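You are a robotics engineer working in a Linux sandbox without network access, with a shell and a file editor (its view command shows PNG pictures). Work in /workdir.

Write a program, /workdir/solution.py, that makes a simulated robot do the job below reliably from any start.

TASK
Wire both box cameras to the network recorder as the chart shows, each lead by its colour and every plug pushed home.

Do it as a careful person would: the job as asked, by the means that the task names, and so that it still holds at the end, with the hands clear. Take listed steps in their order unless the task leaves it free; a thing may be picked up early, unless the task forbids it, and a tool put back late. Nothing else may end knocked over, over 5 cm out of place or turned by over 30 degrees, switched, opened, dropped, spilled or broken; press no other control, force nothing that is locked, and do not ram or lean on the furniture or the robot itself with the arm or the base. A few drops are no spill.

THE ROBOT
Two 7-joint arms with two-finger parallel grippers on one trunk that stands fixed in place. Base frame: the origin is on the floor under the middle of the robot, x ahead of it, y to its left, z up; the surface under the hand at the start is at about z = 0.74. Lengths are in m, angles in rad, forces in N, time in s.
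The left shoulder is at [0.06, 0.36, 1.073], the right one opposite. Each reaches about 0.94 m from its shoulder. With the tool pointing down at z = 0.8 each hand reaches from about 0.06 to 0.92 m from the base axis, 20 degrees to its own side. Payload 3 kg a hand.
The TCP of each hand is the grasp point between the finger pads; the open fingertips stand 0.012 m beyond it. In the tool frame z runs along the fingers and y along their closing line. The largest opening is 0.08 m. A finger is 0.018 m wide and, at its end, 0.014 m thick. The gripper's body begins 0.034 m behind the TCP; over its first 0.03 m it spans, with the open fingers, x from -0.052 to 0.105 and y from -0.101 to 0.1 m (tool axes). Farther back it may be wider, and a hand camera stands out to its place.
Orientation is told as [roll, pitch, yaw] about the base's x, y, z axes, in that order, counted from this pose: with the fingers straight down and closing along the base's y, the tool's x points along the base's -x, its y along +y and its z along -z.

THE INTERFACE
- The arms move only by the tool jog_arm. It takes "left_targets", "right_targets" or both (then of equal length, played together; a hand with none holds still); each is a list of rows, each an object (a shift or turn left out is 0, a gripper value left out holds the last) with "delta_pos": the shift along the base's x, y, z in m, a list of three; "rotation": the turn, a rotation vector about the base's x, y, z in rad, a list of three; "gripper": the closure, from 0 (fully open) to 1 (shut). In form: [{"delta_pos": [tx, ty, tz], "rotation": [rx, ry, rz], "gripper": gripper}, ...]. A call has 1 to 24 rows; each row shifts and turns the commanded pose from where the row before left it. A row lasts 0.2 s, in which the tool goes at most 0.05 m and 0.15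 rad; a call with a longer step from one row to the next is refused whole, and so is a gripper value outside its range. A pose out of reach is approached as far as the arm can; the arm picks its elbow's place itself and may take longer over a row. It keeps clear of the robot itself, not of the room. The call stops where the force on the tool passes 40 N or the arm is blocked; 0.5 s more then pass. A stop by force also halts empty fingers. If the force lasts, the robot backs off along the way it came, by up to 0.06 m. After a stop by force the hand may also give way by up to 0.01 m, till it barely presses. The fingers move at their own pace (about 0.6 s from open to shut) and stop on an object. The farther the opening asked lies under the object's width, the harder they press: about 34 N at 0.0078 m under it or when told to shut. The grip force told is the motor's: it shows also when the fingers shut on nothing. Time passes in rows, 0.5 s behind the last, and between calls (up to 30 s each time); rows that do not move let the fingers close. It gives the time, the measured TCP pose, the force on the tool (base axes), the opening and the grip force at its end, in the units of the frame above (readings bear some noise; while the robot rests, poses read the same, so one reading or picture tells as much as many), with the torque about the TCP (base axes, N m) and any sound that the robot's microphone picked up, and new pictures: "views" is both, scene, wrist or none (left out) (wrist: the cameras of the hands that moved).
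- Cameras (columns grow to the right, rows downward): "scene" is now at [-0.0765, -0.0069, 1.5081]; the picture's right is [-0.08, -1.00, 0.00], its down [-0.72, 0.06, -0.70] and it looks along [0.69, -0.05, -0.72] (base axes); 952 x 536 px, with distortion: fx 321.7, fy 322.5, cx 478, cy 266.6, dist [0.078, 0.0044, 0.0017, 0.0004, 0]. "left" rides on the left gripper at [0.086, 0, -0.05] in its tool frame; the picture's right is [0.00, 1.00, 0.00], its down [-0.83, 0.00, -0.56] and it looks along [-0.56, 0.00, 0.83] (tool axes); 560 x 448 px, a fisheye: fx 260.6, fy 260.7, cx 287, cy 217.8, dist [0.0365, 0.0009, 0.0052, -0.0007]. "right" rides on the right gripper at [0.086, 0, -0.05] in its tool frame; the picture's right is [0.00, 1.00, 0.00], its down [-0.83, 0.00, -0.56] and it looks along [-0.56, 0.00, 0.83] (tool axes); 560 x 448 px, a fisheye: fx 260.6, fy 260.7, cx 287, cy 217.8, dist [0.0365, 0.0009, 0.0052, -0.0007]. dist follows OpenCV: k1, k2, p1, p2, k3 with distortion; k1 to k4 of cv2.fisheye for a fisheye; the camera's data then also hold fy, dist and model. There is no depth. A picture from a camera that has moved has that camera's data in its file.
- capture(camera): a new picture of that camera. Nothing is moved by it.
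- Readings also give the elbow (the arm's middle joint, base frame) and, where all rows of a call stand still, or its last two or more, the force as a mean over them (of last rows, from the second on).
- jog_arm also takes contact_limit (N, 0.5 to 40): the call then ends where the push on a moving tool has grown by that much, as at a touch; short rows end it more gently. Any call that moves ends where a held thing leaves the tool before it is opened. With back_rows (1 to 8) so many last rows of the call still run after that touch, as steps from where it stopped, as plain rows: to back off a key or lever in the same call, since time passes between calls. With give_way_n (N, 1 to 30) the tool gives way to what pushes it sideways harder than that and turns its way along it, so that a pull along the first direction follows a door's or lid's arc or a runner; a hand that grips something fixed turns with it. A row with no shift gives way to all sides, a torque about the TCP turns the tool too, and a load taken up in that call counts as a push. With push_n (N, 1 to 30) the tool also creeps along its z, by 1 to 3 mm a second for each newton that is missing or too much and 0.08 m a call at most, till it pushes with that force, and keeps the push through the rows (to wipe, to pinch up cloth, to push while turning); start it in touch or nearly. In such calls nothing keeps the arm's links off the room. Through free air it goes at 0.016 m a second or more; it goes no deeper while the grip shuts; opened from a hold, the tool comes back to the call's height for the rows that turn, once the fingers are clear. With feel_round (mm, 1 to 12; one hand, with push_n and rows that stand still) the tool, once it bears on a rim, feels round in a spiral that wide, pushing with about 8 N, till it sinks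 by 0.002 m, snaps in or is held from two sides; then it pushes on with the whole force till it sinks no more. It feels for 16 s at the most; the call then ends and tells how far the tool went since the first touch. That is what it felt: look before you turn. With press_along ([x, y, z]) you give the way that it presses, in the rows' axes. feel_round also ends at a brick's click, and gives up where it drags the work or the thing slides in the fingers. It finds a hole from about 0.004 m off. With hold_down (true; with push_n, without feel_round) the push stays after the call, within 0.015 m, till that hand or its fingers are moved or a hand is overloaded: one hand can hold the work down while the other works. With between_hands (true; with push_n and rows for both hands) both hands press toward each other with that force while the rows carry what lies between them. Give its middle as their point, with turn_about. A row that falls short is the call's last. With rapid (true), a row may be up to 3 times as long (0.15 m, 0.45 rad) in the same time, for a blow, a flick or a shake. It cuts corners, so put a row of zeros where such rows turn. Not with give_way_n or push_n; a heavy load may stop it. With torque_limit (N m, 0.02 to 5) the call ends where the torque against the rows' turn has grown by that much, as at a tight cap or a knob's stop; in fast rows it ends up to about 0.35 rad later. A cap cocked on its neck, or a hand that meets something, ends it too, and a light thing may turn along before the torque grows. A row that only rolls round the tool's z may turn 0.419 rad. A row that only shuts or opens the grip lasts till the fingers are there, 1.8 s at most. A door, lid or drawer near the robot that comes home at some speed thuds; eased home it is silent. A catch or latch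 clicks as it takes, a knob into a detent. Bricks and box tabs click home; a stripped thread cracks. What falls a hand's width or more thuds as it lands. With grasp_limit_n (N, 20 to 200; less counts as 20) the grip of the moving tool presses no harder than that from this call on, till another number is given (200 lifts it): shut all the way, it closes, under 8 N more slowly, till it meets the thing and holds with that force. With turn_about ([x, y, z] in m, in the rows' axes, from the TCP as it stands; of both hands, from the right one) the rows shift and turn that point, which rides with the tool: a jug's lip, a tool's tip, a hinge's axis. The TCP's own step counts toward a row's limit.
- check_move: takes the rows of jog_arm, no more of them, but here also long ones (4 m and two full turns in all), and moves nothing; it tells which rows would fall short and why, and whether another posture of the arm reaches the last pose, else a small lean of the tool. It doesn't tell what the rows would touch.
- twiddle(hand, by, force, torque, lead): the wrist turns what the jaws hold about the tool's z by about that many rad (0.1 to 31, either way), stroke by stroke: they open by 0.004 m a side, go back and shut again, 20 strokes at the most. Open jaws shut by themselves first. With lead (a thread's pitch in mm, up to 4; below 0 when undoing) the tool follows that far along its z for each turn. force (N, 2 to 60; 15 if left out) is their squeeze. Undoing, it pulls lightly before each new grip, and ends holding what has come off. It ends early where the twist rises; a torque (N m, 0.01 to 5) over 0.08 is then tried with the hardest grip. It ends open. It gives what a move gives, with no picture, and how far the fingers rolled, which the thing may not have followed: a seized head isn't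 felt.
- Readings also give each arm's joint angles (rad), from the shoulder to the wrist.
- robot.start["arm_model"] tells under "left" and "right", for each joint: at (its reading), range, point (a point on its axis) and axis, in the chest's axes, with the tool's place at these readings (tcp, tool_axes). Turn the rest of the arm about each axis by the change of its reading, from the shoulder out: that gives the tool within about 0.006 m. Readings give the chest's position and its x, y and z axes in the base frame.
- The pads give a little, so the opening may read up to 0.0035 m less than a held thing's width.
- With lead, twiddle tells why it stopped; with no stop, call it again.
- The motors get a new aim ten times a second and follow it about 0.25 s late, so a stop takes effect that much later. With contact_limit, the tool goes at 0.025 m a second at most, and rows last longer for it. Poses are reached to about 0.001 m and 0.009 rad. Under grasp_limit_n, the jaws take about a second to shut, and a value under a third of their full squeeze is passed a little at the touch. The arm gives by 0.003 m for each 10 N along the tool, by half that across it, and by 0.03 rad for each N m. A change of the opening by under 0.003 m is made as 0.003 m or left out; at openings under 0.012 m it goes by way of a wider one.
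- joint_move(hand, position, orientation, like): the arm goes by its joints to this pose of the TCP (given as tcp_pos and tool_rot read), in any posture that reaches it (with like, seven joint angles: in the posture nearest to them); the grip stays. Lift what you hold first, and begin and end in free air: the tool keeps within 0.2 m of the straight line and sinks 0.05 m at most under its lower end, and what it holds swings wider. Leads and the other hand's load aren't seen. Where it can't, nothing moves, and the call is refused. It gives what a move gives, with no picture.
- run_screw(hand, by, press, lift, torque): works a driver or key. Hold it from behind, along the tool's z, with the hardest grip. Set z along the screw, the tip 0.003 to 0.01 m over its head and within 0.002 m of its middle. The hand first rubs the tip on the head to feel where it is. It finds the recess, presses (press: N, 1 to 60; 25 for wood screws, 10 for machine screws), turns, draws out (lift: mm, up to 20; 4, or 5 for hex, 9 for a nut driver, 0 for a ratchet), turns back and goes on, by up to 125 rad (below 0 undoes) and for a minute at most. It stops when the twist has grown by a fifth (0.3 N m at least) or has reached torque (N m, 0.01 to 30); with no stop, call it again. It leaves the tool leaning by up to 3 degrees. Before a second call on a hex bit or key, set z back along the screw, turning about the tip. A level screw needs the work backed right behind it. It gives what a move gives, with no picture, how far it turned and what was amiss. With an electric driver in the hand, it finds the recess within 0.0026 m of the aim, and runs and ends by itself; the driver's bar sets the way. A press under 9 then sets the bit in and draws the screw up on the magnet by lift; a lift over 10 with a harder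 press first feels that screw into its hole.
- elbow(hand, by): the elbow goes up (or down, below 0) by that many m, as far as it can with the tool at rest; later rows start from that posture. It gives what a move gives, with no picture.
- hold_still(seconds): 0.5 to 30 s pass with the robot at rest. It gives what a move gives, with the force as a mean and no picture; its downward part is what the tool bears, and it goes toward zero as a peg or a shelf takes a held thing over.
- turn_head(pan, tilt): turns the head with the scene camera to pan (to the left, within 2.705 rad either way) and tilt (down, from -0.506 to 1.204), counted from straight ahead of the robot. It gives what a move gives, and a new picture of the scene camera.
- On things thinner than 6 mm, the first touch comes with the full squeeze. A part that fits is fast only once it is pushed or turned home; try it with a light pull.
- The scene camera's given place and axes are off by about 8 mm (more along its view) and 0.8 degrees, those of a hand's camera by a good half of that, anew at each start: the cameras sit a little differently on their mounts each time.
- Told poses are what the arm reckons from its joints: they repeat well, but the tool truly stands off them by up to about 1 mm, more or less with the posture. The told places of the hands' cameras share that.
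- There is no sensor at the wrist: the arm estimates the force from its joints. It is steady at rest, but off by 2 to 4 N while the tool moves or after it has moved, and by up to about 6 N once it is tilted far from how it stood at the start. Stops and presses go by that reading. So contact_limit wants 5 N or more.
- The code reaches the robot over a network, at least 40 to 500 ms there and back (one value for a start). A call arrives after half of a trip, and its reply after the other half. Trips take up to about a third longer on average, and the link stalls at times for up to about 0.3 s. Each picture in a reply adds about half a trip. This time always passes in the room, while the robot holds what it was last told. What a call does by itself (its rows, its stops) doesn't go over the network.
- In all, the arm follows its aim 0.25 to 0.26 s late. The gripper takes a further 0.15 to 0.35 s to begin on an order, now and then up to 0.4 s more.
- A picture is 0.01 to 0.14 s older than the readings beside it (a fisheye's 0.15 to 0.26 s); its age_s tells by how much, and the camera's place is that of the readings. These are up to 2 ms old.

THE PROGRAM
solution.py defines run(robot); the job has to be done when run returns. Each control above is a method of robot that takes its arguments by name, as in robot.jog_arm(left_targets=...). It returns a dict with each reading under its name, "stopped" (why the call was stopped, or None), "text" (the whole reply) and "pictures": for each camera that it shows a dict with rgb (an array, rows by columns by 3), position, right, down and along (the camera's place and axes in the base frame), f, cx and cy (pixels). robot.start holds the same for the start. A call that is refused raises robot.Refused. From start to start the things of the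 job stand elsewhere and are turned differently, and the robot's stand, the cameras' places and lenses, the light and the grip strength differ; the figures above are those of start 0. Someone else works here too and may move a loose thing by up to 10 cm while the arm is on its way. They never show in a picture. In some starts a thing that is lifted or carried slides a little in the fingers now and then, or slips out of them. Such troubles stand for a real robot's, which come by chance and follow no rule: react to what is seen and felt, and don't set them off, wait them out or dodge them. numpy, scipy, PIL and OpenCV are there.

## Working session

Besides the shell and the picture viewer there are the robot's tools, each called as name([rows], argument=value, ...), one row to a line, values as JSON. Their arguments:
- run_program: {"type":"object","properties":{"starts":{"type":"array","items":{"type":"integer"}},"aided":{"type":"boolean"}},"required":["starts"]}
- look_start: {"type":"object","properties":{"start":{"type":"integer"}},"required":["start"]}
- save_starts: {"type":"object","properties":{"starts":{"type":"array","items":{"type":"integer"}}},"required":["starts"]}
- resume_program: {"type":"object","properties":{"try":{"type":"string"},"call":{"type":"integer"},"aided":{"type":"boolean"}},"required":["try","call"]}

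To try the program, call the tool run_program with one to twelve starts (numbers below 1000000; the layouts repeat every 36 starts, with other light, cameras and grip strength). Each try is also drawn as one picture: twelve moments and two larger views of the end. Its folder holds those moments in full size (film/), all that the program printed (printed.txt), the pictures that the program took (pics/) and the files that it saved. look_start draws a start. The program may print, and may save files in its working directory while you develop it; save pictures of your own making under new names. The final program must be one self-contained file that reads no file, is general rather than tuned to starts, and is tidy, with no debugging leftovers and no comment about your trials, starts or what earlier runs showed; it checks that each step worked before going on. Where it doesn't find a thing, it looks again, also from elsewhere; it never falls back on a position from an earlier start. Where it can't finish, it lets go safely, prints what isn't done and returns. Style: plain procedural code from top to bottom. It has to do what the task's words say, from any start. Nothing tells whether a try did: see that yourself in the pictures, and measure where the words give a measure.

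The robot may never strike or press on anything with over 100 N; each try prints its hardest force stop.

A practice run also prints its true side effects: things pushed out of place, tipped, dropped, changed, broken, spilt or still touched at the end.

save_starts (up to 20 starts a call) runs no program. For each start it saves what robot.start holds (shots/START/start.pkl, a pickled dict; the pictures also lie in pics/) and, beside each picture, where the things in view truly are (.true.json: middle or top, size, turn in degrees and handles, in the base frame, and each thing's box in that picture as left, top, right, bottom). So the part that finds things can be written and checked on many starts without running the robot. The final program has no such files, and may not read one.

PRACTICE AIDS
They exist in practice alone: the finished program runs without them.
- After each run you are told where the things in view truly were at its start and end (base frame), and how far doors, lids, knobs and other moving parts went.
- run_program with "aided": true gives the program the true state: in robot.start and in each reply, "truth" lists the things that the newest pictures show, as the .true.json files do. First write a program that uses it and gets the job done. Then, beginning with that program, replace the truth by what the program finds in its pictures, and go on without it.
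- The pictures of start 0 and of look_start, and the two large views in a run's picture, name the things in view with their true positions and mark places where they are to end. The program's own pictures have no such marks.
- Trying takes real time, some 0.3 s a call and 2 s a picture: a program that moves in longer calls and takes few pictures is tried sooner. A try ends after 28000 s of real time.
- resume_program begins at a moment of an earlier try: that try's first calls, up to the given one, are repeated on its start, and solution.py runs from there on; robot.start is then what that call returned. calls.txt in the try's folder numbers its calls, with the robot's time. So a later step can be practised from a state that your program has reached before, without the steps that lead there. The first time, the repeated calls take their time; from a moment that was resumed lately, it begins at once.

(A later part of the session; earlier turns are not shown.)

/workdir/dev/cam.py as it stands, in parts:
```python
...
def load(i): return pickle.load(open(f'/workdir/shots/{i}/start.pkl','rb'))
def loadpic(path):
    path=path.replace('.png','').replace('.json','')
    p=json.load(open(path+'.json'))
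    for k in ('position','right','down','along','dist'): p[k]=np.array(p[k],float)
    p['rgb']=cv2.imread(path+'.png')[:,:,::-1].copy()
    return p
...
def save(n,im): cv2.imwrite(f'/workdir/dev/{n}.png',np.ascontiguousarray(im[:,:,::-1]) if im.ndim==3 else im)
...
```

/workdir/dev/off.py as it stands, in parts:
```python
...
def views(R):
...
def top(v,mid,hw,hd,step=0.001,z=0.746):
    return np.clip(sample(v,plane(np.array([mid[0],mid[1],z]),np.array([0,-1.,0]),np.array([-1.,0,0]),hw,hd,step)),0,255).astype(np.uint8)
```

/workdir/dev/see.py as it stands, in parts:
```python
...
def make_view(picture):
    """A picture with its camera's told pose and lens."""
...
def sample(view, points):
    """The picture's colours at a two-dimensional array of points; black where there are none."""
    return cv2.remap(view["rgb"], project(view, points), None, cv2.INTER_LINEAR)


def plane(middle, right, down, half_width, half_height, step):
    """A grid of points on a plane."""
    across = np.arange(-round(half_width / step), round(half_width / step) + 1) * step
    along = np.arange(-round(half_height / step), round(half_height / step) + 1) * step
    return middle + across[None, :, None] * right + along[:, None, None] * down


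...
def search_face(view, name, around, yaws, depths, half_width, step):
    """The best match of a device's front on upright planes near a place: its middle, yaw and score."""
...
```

```bash
cd /workdir; ls runs | tail -20; ls runs/010_start3; cat runs/010_start3/printed.txt | cut -c1-260 | head -120; cat dev/summ.py dev/off.py
```

```text
003_start0
004_start0
005_start0
006_start0
007_start0
007_start12
007_start17
007_start18
007_start3
007_start33
007_start35
007_start7
008_start0
009_start0
010_start1
010_start2
010_start3
010_start4
010_start5
010_start7
calls.txt
film
film.png
pics
printed.txt
solution.py
views.pkl
mount left [ 84.7  -4.4 -45.2] 1.0
mount right [ 81.2   1.3 -48.9] 1.0
recorder guess {'middle': array([0.778 , 0.1095, 0.78  ]), 'yaw': np.float64(0.0), 'score': 0.9051370620727539}
{'recorder': {'middle': array([0.7777353 , 0.11057738, 0.77970625]), 'yaw': np.float64(0.0032651297932013417), 'score': 0.8180928826332092}, 'white camera': {'middle': array([0.77790812, 0.41118223, 0.77983727]), 'yaw': np.float64(0.0029842861272852), 'score':
survey 0 [('blue', [0.689, 0.18], 0.26, 0.83), ('blue', [0.607, 0.454], 0.31, 0.82), ('red', [0.666, 0.286], 0.13, 0.85), ('red', [0.689, 0.133], 0.15, 0.81), ('green', [0.727, -0.014], -0.24, 0.88), ('green', [0.685, -0.163], -0.35, 0.86), ('yellow', [0.704, 
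job 7 23.6 green [ 0.727 -0.014  0.746] -0.24 ('recorder', '12V B') right 0
    near [ 0.7275 -0.0149  0.7464] -0.28 0.81
    grasp [ 0.7236 -0.0139  0.7549] [-0.   -0.2  -0.27] 0.0122 42.0
    hold [ 2.7 -0.2 -1. ] [ 0.001 -0.01  -0.   ] [0.67 0.69 0.68 0.71]
      truth err [ 1.6  0.3 -1.1] tilt 90 fit 90.5 yaw -90.0 in tool [ 5.1 -0.5 -9.1]
    hole [-0.   1.  -0.6]
      call 20 ['right'] None stopped in row 10 (right hand): the force on the tool changed by as much as was asked; the [[-2.5, -3.0, 0.4]]
    entered [0.6 0.3 0.5] 3.8 [-0.3  0.1] [-2.5, -3.0, 0.4]
    pushed 26 -0.9 True [-4.9, -3.4, 1.2]
survey 1 [('blue', [0.689, 0.181], 0.26, 0.85), ('blue', [0.607, 0.455], 0.33, 0.82), ('red', [0.666, 0.287], 0.13, 0.85), ('red', [0.689, 0.133], 0.14, 0.81), ('green', [0.684, -0.164], -0.31, 0.79), ('yellow', [0.622, -0.217], -0.28, 0.82), ('yellow', [0.704
job 24 52.7 yellow [0.704 0.055 0.746] -0.28 ('recorder', 'CH 1') left 0
    near [0.7054 0.0541 0.7464] -0.3 0.89
    grasp [0.7016 0.0553 0.7549] [ 0.  -0.2 -0.3] 0.0141 42.1
    hold [0.4 0.1 0.6] [-0.003 -0.003  0.013] [0.79 0.78 0.76 0.78]
      truth err [ 0.  -0.3 -0.2] tilt 90 fit 89.9 yaw -89.0 in tool [ 4.   0.5 -7.7]
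    hole [-0.   0.4 -0.1]
      call 36 ['left'] None stopped in row 8 (left hand): the force on the tool changed by as much as was asked; the c [[-2.3, 2.7, 2.7]]
    entered [0.  0.2 0.1] 1.9 [-0.3 -0.3] [-2.3, 2.7, 2.7]
    hold [-0.1  0.   0. ] [-0.001  0.001  0.006] [0.78 0.79 0.78 0.79]
      truth err [-0.3  0.3 -0.2] tilt 90 fit 89.8 yaw -90.0 in tool [ 4.2 -0.2 -7.6]
    hole [-0.   0.5  0.1]
      call 40 ['left'] None stopped in row 8 (left hand): the force on the tool changed by as much as was asked; the c [[-1.9, 2.6, -0.3]]
    entered [ 0.1 -0.2  0.1] 2.0 [-0.1  0.3] [-1.9, 2.6, -0.3]
    hold [ 0.  0. -0.] [-0.    -0.004  0.003] [0.83 0.85 0.82 0.83]
      truth err [0.  0.3 0.1] tilt 90 fit 90.0 yaw -90.0 in tool [ 3.9 -0.1 -7.9]
    hole [-0.   0.4 -0.2]
    entered [-0.1 -0.5  0.4] 4.3 [ 0.4 -1. ] [-5.2, 4.1, -1.2]
    pushed 26 -0.4 True [-5.1, 3.4, -0.1]
survey 2 [('blue', [0.689, 0.18], 0.26, 0.83), ('blue', [0.607, 0.454], 0.37, 0.83), ('red', [0.666, 0.286], 0.14, 0.85), ('red', [0.689, 0.133], 0.15, 0.81), ('green', [0.685, -0.164], -0.28, 0.82), ('yellow', [0.623, -0.214], -0.83, 0.85)]
job 49 97.8 red [0.689 0.133 0.746] 0.15 ('recorder', '12V A') left 0
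    near [0.6892 0.1332 0.7464] 0.16 0.83
    grasp [0.6853 0.1326 0.7549] [ 0.   -0.21  0.15] 0.0122 42.1
    hold [ 1.2  0.2 -0.1] [-0.004 -0.038  0.015] [0.78 0.78 0.76 0.75]
      truth err [ 1.  -0.2 -0.8] tilt 92 fit 92.8 yaw -91.0 in tool [ 3.9  0.4 -8.9]
    hole [-0.   0.3  0.1]
      call 62 ['left'] None stopped in row 10 (left hand): the force on the tool changed by as much as was asked; the  [[-3.2, 1.8, 0.1]]
    entered [ 0.2  0.1 -1.6] 3.8 [0.9 0. ] [-3.2, 1.8, 0.1]
    pushed 26 -1.4 True [-4.6, 3.4, 1.7]
survey 3 [('blue', [0.607, 0.454], 0.35, 0.81), ('red', [0.666, 0.287], 0.07, 0.85), ('green', [0.684, -0.164], -0.3, 0.81), ('yellow', [0.623, -0.206], -1.21, 0.82)]
job 66 128.9 green [ 0.684 -0.164  0.746] -0.3 ('grey camera', '12V') right 0
    near [ 0.6845 -0.1647  0.7464] -0.25 0.75
    grasp [ 0.6807 -0.1637  0.7549] [ 0.   -0.21 -0.24] 0.0122 41.9
    hold [ 3.4 -0.2 -1.5] [ 0.001 -0.015  0.001] [0.72 0.71 0.69 0.69]
      truth err [ 2.8 -0.6 -1.4] tilt 91 fit 91.5 yaw -90.0 in tool [ 4.8  0.4 -9.1]
    hole [-0.  -0.1 -0.2]
    entered [-0.2 -0.8 -0.9] 5.0 [-0.5 -1.4] [-2.5, -1.4, -2.1]
    pushed 26 -3.0 True [-5.2, -2.2, 0.3]
survey 4 [('blue', [0.607, 0.454], 0.33, 0.82), ('red', [0.665, 0.287], 0.08, 0.85), ('yellow', [0.623, -0.207], -1.2, 0.82)]
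job 82 156.8 red [0.665 0.287 0.746] 0.08 ('white camera', '12V') left 0
    near [0.666  0.2872 0.7464] 0.09 0.83
    grasp [0.662  0.2868 0.7549] [ 0.   -0.2   0.08] 0.0122 42.2
    hold [ 0.6 -0.2  0. ] [-0.002 -0.01   0.001] [0.67 0.72 0.67 0.71]
      truth err [ 0.9 -0.4  0.2] tilt 92 fit 91.0 yaw -90.0 in tool [ 3.3  0.2 -8.9]
    hole [ 0. -0. -0.]
    entered [-0.5  0.1 -0.2] 4.5 [ 0.1 -0.3] [-6.9, 3.5, -1.3]
    pushed 26 -0.5 True [-5.0, 2.3, 0.1]
survey 5 [('blue', [0.748, 0.269], 0.07, 0.85), ('blue', [0.607, 0.454], 0.33, 0.83), ('yellow', [0.622, -0.172], -1.3, 0.79)]
job 97 183.4 blue [0.748 0.269 0.746] 0.07 ('recorder', 'CH 3') None 0
    draw left [0.705 0.262 0.753] 0.22 [0.588 0.292 0.753] 0.15 79
    cable z [0.7056, 0.2622, 0.7538]
    cable width 0.0022
      call 104 ['left'] None stopped in row 11 (left hand): the force on the tool changed by as much as was asked; the  [[2.6, 1.8, 1.2]]
      call 107 ['left', 'right'] pop, pop  [[-0.3, 1.2, -0.5], [0.7, -2.1, -0.2]]
survey 3 [('blue', [0.748, 0.295], -2.92, 0.58), ('blue', [0.602, 0.468], 1.09, 0.54), ('red', [0.677, 0.299], -1.98, 0.54), ('yellow', [0.623, -0.092], -1.38, 0.83)]
job 107 206.8 red [0.677 0.299 0.746] -1.98 ('recorder', '12V A') None 0
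    draw left [0.714 0.35  0.753] 0.91 [0.644 0.35  0.753] 1.4 34
      call 110 ['left'] None stopped in row 5 (left hand): the force on the tool changed by as much as was asked; the c [[-0.1, 1.2, 1.8]]
    cable z [0.7132, 0.3499, 0.7526]
survey 3 [('blue', [0.721, 0.296], 1.96, 0.75), ('blue', [0.611, 0.46], 1.2, 0.68), ('red', [0.698, 0.254], -0.05, 0.86), ('red', [0.689, 0.345], -0.52, 0.83), ('yellow', [0.625, -0.091], -1.07, 0.86)]
job 114 220.3 red [0.689 0.345 0.746] -0.52 ('white camera', '12V') left 0
    near [0.6891 0.3455 0.7464] -0.5 0.85
    grasp [0.6856 0.3474 0.7549] [ 0.   -0.21 -0.5 ] 0.0122 42.2
    hold [ 1.7 -0.  -0.3] [-0.001 -0.02   0.003] [0.71 0.71 0.71 0.65]
      truth err [ 1.6 -0.4 -0.4] tilt 92 fit 91.5 yaw -90.0 in tool [ 4.7  0.4 -8.4]
    hole [-0.   0.  -0.2]
    entered [0.8 0.9 0.4] 4.5 [-0.  -0.5] [-6.4, 0.3, -0.4]
    pushed 26 -1.2 True [-4.0, 2.4, -1.4]
survey 4 [('blue', [0.611, 0.46], 1.2, 0.67), ('blue', [0.722, 0.296], 2.03, 0.64), ('red', [0.698, 0.256], 0.04, 0.86), ('yellow', [0.625, -0.09], -1.05, 0.69)]
job 130 248.8 yellow [ 0.625 -0.09   0.746] -1.05 ('grey camera', 'NET') right 0
    near [ 0.6252 -0.0903  0.7464] -1.04 0.89
    grasp [ 0.6231 -0.0868  0.7549] [ 0.   -0.21 -1.04] 0.0141 41.7
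    hold [ 0.9 -0.2 -0.7] [ 0.004  0.03  -0.004] [0.83 0.79 0.81 0.83]
      truth err [ 0.3  0.6 -0.9] tilt 91 fit 88.7 yaw -90.0 in tool [ 4.5 -0.8 -9.1]
    hole [ 0.   0.1 -0.1]
    entered [-0.3  0.7 -1.6] 4.6 [-0.2 -1.3] [-3.4, -2.5, -2.4]
    pushed 26 -0.9 True [-2.8, -2.8, -1.0]
survey 5 [('blue', [0.611, 0.46], 1.21, 0.68), ('blue', [0.721, 0.296], 2.0, 0.67), ('red', [0.673, 0.208], 0.88, 0.86)]
job 146 279.8 blue [0.611 0.46  0.746] 1.21 ('white camera', 'NET') left 0
    near [0.6131 0.4603 0.7464] 1.13 0.88
    grasp [0.6114 0.4567 0.7549] [ 0.01 -0.21  1.13] 0.0141 41.9
    hold [1.3 0.  0.1] [-0.002  0.023  0.001] [0.78 0.78 0.75 0.76]
      truth err [ 1.1 -0.2 -0.6] tilt 90 fit 89.3 yaw -90.0 in tool [ 3.9  0.3 -8.6]
    hole [-0.   0.  -0.3]
    entered [-1.2 -0.3 -0.8] 3.9 [-0.3 -0.4] [-4.2, 3.4, -1.3]
    pushed 26 -1.2 True [-4.7, 2.6, -1.5]
survey 6 [('blue', [0.725, 0.297], 1.95, 0.58), ('red', [0.673, 0.193], 0.77, 0.72)]
job 162 311.3 blue [0.725 0.297 0.746] 1.95 ('recorder', 'CH 3') None 3
    no draw plan
survey 6 [('blue', [0.725, 0.296], 1.97, 0.62), ('red', [0.673, 0.192], 0.76, 0.76)]
job 163 313.8 red [0.673 0.192 0.746] 0.76 ('recorder', '12V A') None 3
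    no draw plan
survey 6 [('blue', [0.726, 0.297], 1.94, 0.61), ('red', [0.673, 0.192], 0.77, 0.75)]
job 164 316.0 blue [0.726 0.297 0.746] 1.94 ('recorder', 'CH 3') None 6
    no draw plan
survey 6 [('blue', [0.725, 0.296], 1.97, 0.57), ('red', [0.673, 0.192], 0.77, 0.76)]
job 165 318.4 red [0.673 0.192 0.746] 0.77 ('recorder', '12V A') None 6
    no draw plan
survey 6 [('blue', [0.725, 0.296], 1.96, 0.6), ('red', [0.673, 0.192], 0.77, 0.74)]
job 166 320.5 blue [0.725 0.296 0.746] 1.96 ('recorder', 'CH 3') None 9
    no draw plan
survey 6 [('blue', [0.725, 0.296], 1.98, 0.61), ('red', [0.673, 0.192], 0.77, 0.76)]
job 167 322.7 red [0.673 0.192 0.746] 0.77 ('recorder', '12V A') None 9
    no draw plan
survey 6 [('blue', [0.725, 0.296], 1.99, 0.58), ('red', [0.673, 0.192], 0.77, 0.74)]
job 168 324.9 blue [0.725 0.296 0.746] 1.99 ('recorder', 'CH 3') None 12
import sys,glob,re
for d in sorted(glob.glob(f'/workdir/runs/{sys.argv[1]}_start*'),key=lambda d:int(d.split('start')[-1])):
    L=open(d+'/printed.txt').read().split('\n')
    jobs=[l for l in L if l.startswith('job')]
    ins=[float(re.search(r'\) (\S+) ',l).group(1)) for l in L if 'inspect' in l]
    print(d.split('/')[-1],'jobs',len(jobs),'draws',sum('draw ' in l for l in L),'entered',sum('entered' in l for l in L),'pushes',sum('pushed' in l for l in L),'holeNone',sum('hole None' in l for l in L),'inspect',(min(ins),max(ins),len(ins)) if ins else None,'|',[l for l in L if l][-1][:100])
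    if len(sys.argv)>2:
        for l in L:
            if any(k in l for k in ('call','short','not found','no plan','no draw','draw ','cable','Error','Traceback')): print('     ',l.strip()[:200])
from cam import loadpic,load,glob,pickle,save,json,zoom
from see import *
import time,re
np.set_printoptions(precision=1,suppress=True,linewidth=200)
AT=np.array([0.086,0,-0.05]);AX=np.array([[0,1,0],[-0.8267,0,-0.5627],[-0.5627,0,0.8267]])
def pose(p):
    ax=np.array([p['right'],p['down'],p['along']]);tool=Rotation.from_matrix(ax.T@AX).as_matrix()
    return p['position']-tool@AT,tool
def views(R):
    M={}
    for h in ('left','right'):
        p=loadpic(R+f'/pics/001_{h}.png');M[h]=measure_mount(p,*pose(p),0.08)[0]
    out=[]
    for f in sorted(glob.glob(R+'/pics/*.png')):
        if '000_' in f: continue
        p=loadpic(f);h='left' if 'left' in f else 'right'
        out.append((h,mounted_view(p,*pose(p),M[h])))
    return out
def top(v,mid,hw,hd,step=0.001,z=0.746):
    return np.clip(sample(v,plane(np.array([mid[0],mid[1],z]),np.array([0,-1.,0]),np.array([-1.,0,0]),hw,hd,step)),0,255).astype(np.uint8)
```

```bash
cd /workdir/dev; cat > tops.py <<'E'
# usage: tops.py run name k0 k1 ...  -> top views of survey pairs
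import sys
from off import *
R='/workdir/runs/'+sys.argv[1]
log,dev=pickle.load(open(R+'/views.pkl','rb'))
files=sorted(glob.glob(R+'/pics/*.png'))
js={f:json.load(open(f[:-4]+'.json')) for f in files}
used=set()
def getview(e):
    hand,call,fn,pos,v=e
    c=[f for f in files if hand in f and np.linalg.norm(np.array(js[f]['position'])-pos)<2e-4]
    return c
# sequential match
seq=[];idx={'left':0,'right':0};last={}
fl={h:[f for f in files if h in f] for h in idx}
for e in log:
    h=e[0]
    if last.get(h,(None,))[0]==e[1]: seq.append((e,last[h][1]));continue
    for i in range(idx[h],len(fl[h])):
        if np.linalg.norm(np.array(js[fl[h][i]]['position'])-e[3])<2e-4:
            idx[h]=i+1;last[h]=(e[1],fl[h][i]);seq.append((e,fl[h][i]));break
def V(e,f):
    return {**e[4],'rgb':np.asarray(loadpic(f)['rgb'],np.float32)}
if __name__=='__main__':
    surveys={}
    for e,f in seq:
        if e[2] in('<listcomp>','survey') and e[4]['tcp'][2]>0.93 and e[4]['tcp'][2]<0.99: surveys.setdefault(e[1],{})[e[0]]=V(e,f)
    calls=sorted(surveys);print(calls)
    want=[int(a) for a in sys.argv[3:]] or calls
    y0=dev['recorder']['middle'][1]
    rows=[]
    for c in want:
        s=surveys[c]
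        a=top(s['left'],(0.67,y0+0.21),0.21,0.14);b=top(s['right'],(0.67,y0-0.21),0.21,0.14)
        im=np.ascontiguousarray(np.hstack([a,b]));cv2.putText(im,str(c),(5,20),0,0.7,(255,255,255),2);rows.append(im)
    if len(rows)>4:
        if len(rows)%2: rows.append(rows[0]*0)
        n=len(rows)//2;im=np.hstack([np.vstack(rows[:n]),np.vstack(rows[n:])])
    else: im=np.vstack(rows)
    save(im,sys.argv[2])
E
grep -n "def save" -A4 cam.py; python3 tops.py 010_start3 t 7 24 49 66 82 97 107 114 130 162
```

```text
42:def save(n,im): cv2.imwrite(f'/workdir/dev/{n}.png',np.ascontiguousarray(im[:,:,::-1]) if im.ndim==3 else im)
43-def zoom(im,x0,y0,x1,y1,s): return cv2.resize(im[y0:y1,x0:x1],None,fx=s,fy=s,interpolation=cv2.INTER_CUBIC)
44-from scipy.spatial.transform import Rotation as Rot
45-A0=np.array([[0,1,0],[-0.8280,0,-0.5607],[-0.5607,0,0.8280]]);A0/=np.linalg.norm(A0,axis=1)[:,None]
46-def corr(p,h):
[7, 24, 49, 66, 82, 97, 107, 114, 130, 146, 162, 163, 164, 165, 166, 167, 168, 169, 170, 171, 172, 173, 174, 175, 176, 177, 178, 179, 180, 181, 182, 183, 184, 185, 186, 187]Traceback (most recent call last):
  File "/workdir/dev/tops.py", line 40, in <module>
    save(im,sys.argv[2])
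    ~~~~^^^^^^^^^^^^^^^^
  File "/workdir/dev/cam.py", line 42, in save
    def save(n,im): cv2.imwrite(f'/workdir/dev/{n}.png',np.ascontiguousarray(im[:,:,::-1]) if im.ndim==3 else im)
                                                                                              ^^^^^^^
AttributeError: 'str' object has no attribute 'ndim'
```

```bash
cd /workdir/dev; sed -i 's/save(im,sys.argv\[2\])/save(sys.argv[2],im)/' tops.py; python3 tops.py 010_start3 t 7 24 49 66 82 97 107 114 130 162
```

```text
[7, 24, 49, 66, 82, 97, 107, 114, 130, 146, 162, 163, 164, 165, 166, 167, 168, 169, 170, 171, 172, 173, 174, 175, 176, 177, 178, 179, 180, 181, 182, 183, 184, 185, 186, 187]
```

View /workdir/dev/t.png

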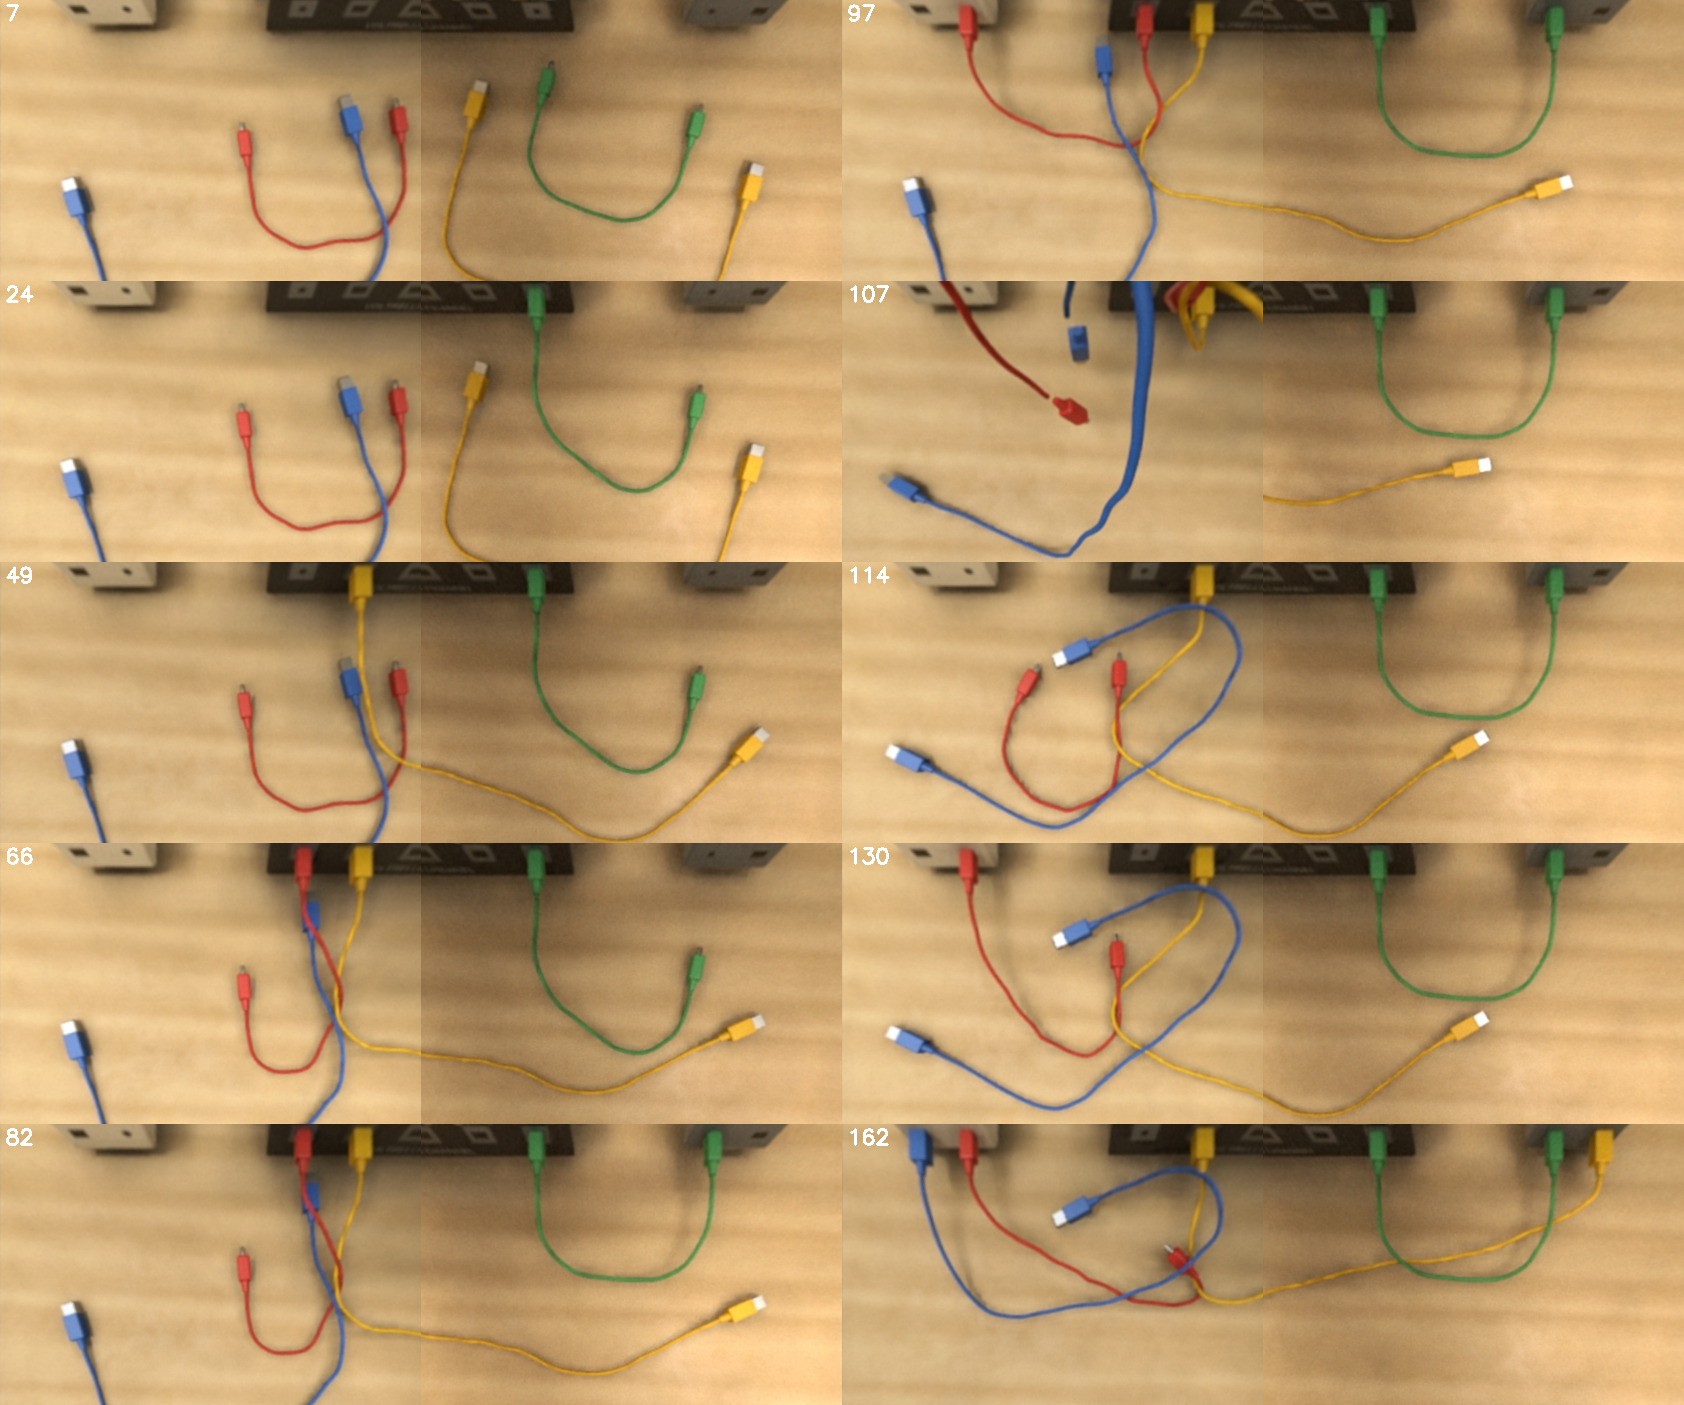

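```bash
cd /workdir/dev; sed -n '96,110p' ../runs/010_start3/calls.txt | cut -c1-330; python3 - <<'E'
import sys
sys.argv=['x','010_start3']
exec(open('tops.py').read().split("if __name__")[0])
for e,f in seq:
    if e[1]==107 and e[0]=='left':
        im=loadpic(f)['rgb'];print(f);save('t',cv2.resize(np.asarray(im,np.uint8),None,fx=1.8,fy=1.8))
E
```

```text
96 181.1 s jog_arm
97 183.4 s jog_arm
98 185.7 s jog_arm
99 187.7 s jog_arm
100 189.0 s jog_arm
101 190.7 s jog_arm
102 192.0 s jog_arm
103 193.4 s jog_arm
104 196.4 s jog_arm
105 202.1 s jog_arm
106 203.5 s jog_arm
107 206.8 s jog_arm
108 209.9 s jog_arm
109 211.2 s jog_arm
110 213.2 s jog_arm
/workdir/runs/010_start3/pics/135_left.png
```

View /workdir/dev/t.png

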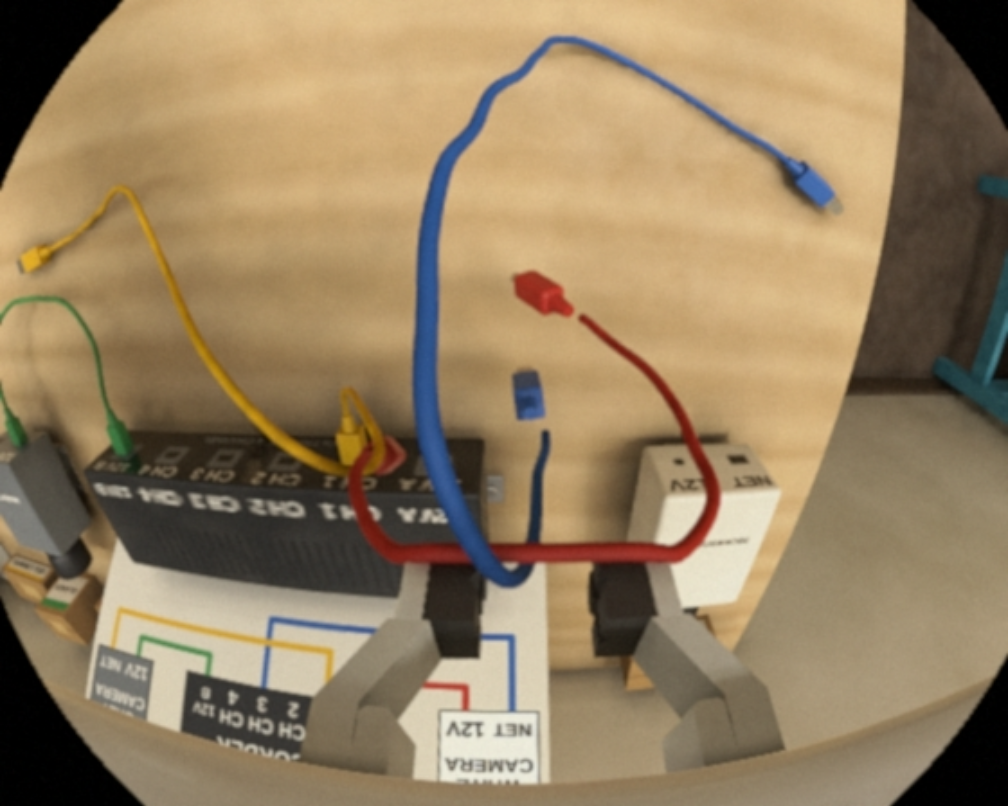

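```bash
cd /workdir; ls shots | tr '\n' ' '; ls shots/3 shots/3/pics; python3 - <<'E'
import json
t=json.load(open('/workdir/shots/3/pics/000_scene.true.json'))
t=t if isinstance(t,list) else t.get('things',t)
for x in t:
    if 'lead' in x['name'] or 'plug' in x['name']: print(json.dumps(x)[:600])
E
```

```text
0 1 10 11 12 13 14 15 16 17 18 19 2 20 21 22 23 24 25 26 27 28 29 3 30 31 32 33 34 35 4 5 6 7 8 9 shots/3:
pics
start.pkl

shots/3/pics:
000_left.json
000_left.png
000_left.true.json
000_right.json
000_right.png
000_right.true.json
000_scene.json
000_scene.png
000_scene.true.json
{"name": "blue network lead", "centre": [0.529, 0.28, 0.743], "corners": [[0.467, 0.395, 0.742], [0.533, 0.157, 0.745], [0.669, 0.176, 0.746], [0.588, 0.449, 0.746]], "top_z": 0.746, "box": [357, 270, 468, 323]}
{"name": "blue network plug", "centre": [0.609, 0.455, 0.746], "size": [0.015, 0.013, 0.049], "yaw": -72.0, "tilt": 90, "foot_top_z": [0.74, 0.753], "box": [356, 267, 362, 282]}
{"name": "blue network plug", "centre": [0.691, 0.182, 0.746], "size": [0.015, 0.013, 0.049], "yaw": -74.0, "tilt": 90, "foot_top_z": [0.74, 0.753], "box": [459, 257, 465, 270]}
{"name": "red power lead", "centre": [0.598, 0.199, 0.743], "corners": [[0.576, 0.259, 0.742], [0.586, 0.141, 0.742], [0.669, 0.131, 0.746], [0.646, 0.284, 0.746]], "top_z": 0.746, "box": [420, 271, 479, 299]}
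{"name": "red power plug", "centre": [0.666, 0.287, 0.746], "size": [0.013, 0.013, 0.046], "yaw": -82.0, "tilt": 90, "foot_top_z": [0.74, 0.753], "box": [420, 260, 427, 271]}
{"name": "red power plug", "centre": [0.689, 0.134, 0.746], "size": [0.013, 0.013, 0.046], "yaw": -82.0, "tilt": 90, "foot_top_z": [0.74, 0.753], "box": [476, 260, 480, 271]}
{"name": "yellow network lead", "centre": [0.544, -0.046, 0.742], "corners": [[0.481, -0.156, 0.742], [0.603, -0.212, 0.746], [0.685, 0.06, 0.746], [0.556, 0.084, 0.742]], "top_z": 0.746, "box": [487, 270, 607, 343]}
{"name": "yellow network plug", "centre": [0.624, -0.219, 0.746], "size": [0.015, 0.013, 0.049], "yaw": -107.0, "tilt": 90, "foot_top_z": [0.74, 0.753], "box": [603, 289, 613, 304]}
{"name": "yellow network plug", "centre": [0.707, 0.054, 0.746], "size": [0.015, 0.013, 0.049], "yaw": -107.0, "tilt": 90, "foot_top_z": [0.74, 0.753], "box": [502, 258, 511, 270]}
{"name": "green power lead", "centre": [0.63, -0.068, 0.743], "corners": [[0.597, -0.12, 0.742], [0.666, -0.159, 0.746], [0.709, -0.01, 0.746], [0.634, -0.004, 0.742]], "top_z": 0.746, "box": [522, 266, 584, 303]}
{"name": "green power plug", "centre": [0.686, -0.164, 0.746], "size": [0.013, 0.013, 0.046], "yaw": -106.0, "tilt": 90, "foot_top_z": [0.74, 0.753], "box": [582, 272, 589, 283]}
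{"name": "green power plug", "centre": [0.729, -0.015, 0.746], "size": [0.013, 0.013, 0.046], "yaw": -106.0, "tilt": 90, "foot_top_z": [0.74, 0.753], "box": [528, 256, 535, 267]}
```

```bash
cd /workdir/dev; cat > sheet.py <<'E'
import sys
from off import *
def tv(s):
    t=json.load(open(f'/workdir/shots/{s}/pics/000_scene.true.json'))
    t=t if isinstance(t,list) else t.get('things',t)
    y0=[x for x in t if 'recorder' in x['name']][0]['centre'][1]
    y0=round((y0-0.011)/0.05)*0.05+0.011
    ims=[]
    grid=plane(np.array([0.62,y0,0.744]),np.array([0,-1.,0]),np.array([-1.,0,0]),0.42,0.17,0.0015)
    best=None
    for h in ('scene','left','right'):
        v=make_view(loadpic(f'/workdir/shots/{s}/pics/000_{h}.png'))
        im=sample(v,grid);d=np.linalg.norm(grid-v['eye'],axis=-1)+ (im.sum(-1)<40)*9
        if best is None: best,bd=im,d
        else:
            m=d<bd;best[m]=im[m];bd[m]=d[m]
    im=np.ascontiguousarray(np.clip(best,0,255).astype(np.uint8));cv2.putText(im,str(s),(5,215),0,0.7,(255,255,255),2)
    return im
S=list(range(int(sys.argv[1]),int(sys.argv[1])+18))
ims=[tv(s) for s in S]
save('t',np.vstack([np.hstack(ims[i:i+3]) for i in range(0,18,3)]))
E
python3 sheet.py 0; cp t.png t0.png; python3 sheet.py 18; cp t.png t1.png
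```

```text
Traceback (most recent call last):
  File "/workdir/dev/sheet.py", line 20, in <module>
    ims=[tv(s) for s in S]
         ~~^^^
  File "/workdir/dev/sheet.py", line 6, in tv
    y0=[x for x in t if 'recorder' in x['name']][0]['centre'][1]
       ~~~~~~~~~~~~~~~~~~~~~~~~~~~~~~~~~~~~~~~~~^^^
IndexError: list index out of range
Traceback (most recent call last):
  File "/workdir/dev/sheet.py", line 20, in <module>
    ims=[tv(s) for s in S]
         ~~^^^
  File "/workdir/dev/sheet.py", line 6, in tv
    y0=[x for x in t if 'recorder' in x['name']][0]['centre'][1]
       ~~~~~~~~~~~~~~~~~~~~~~~~~~~~~~~~~~~~~~~~~^^^
IndexError: list index out of range
```

View /workdir/dev/t0.png

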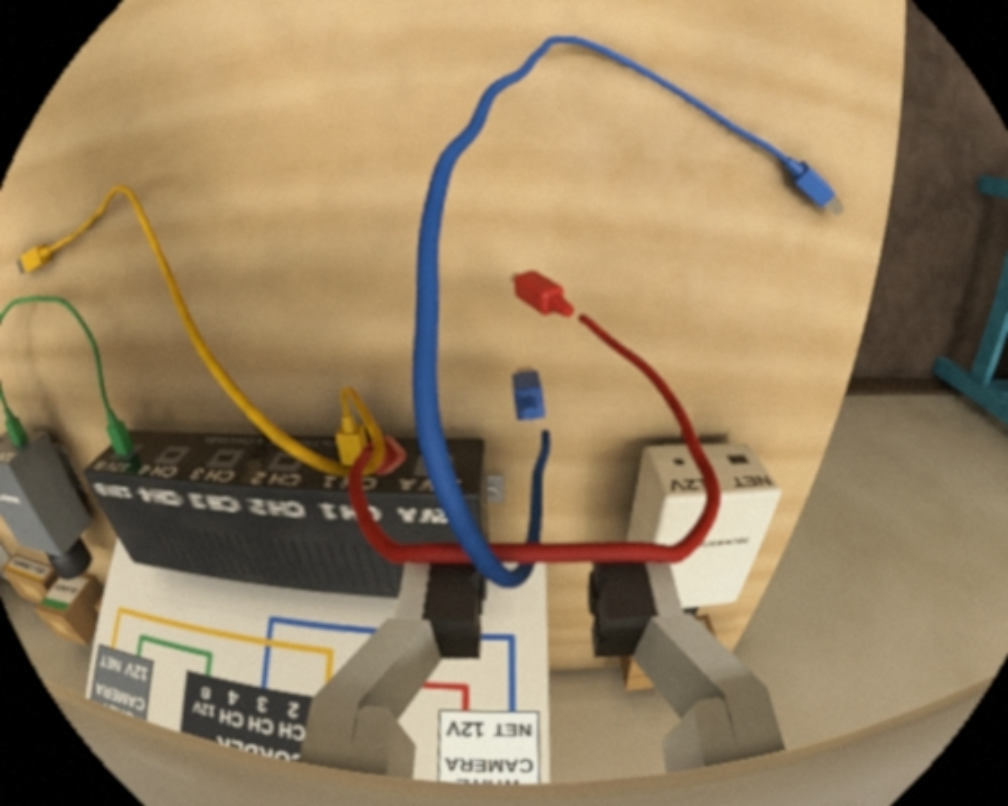

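View /workdir/dev/t1.png

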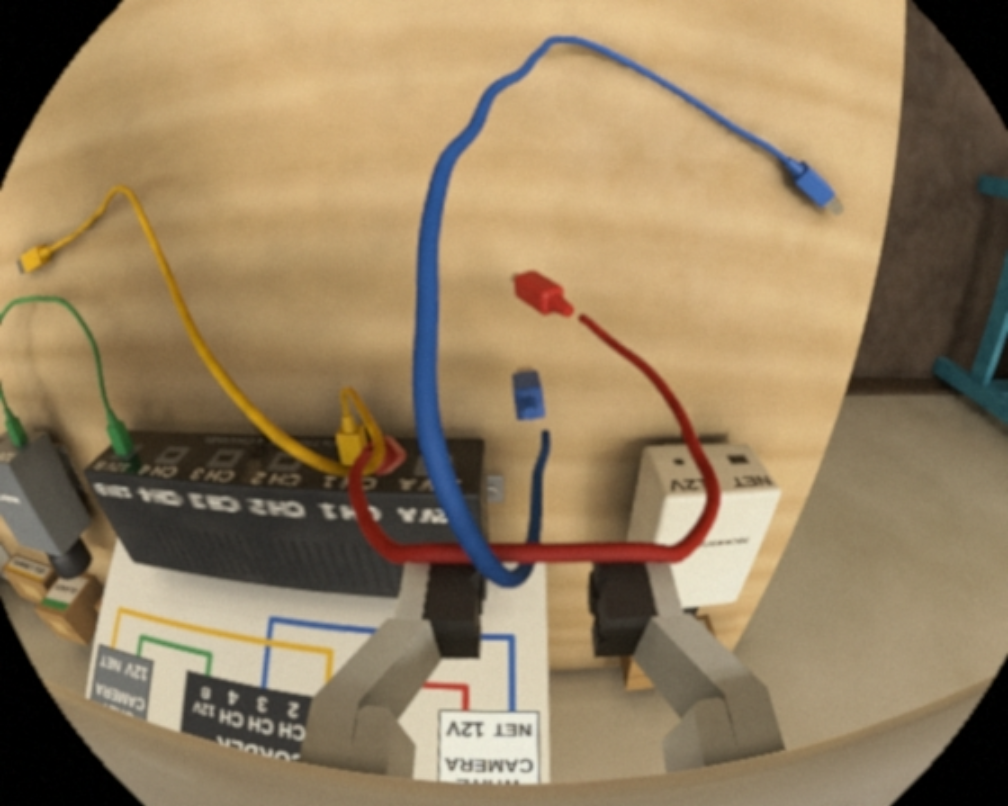

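```bash
cd /workdir/dev; python3 - <<'E'
import json
t=json.load(open('/workdir/shots/3/pics/000_scene.true.json'))
t=t if isinstance(t,list) else t.get('things',t)
print([(x['name'],x.get('centre')) for x in t if not('lead' in x['name'] or 'plug' in x['name'])])
E
```

```text
[('sensor cradle', [0.678, -0.369, 0.749]), ('sensor block', [0.588, -0.369, 0.75]), ('camera board', [0.778, -0.374, 0.756]), ('dome base', [0.64, -0.498, 0.756])]
```

```bash
cd /workdir/dev; python3 - <<'E'
s=open('sheet.py').read()
s=s.replace("""    y0=[x for x in t if 'recorder' in x['name']][0]['centre'][1]
    y0=round((y0-0.011)/0.05)*0.05+0.011
""","""    y0=search_face(make_view(loadpic(f'/workdir/shots/{s}/pics/000_scene.png')),'recorder',np.array([0.777,0,0.78]),[0.0],np.arange(-0.03,0.031,0.01),0.15,0.003)['middle'][1]
    y0=round((y0-0.011)/0.05)*0.05+0.011
""")
open('sheet.py','w').write(s)
E
python3 sheet.py 0 && cp t.png t0.png && python3 sheet.py 18 && cp t.png t1.png && echo ok
```

```text
ok
```

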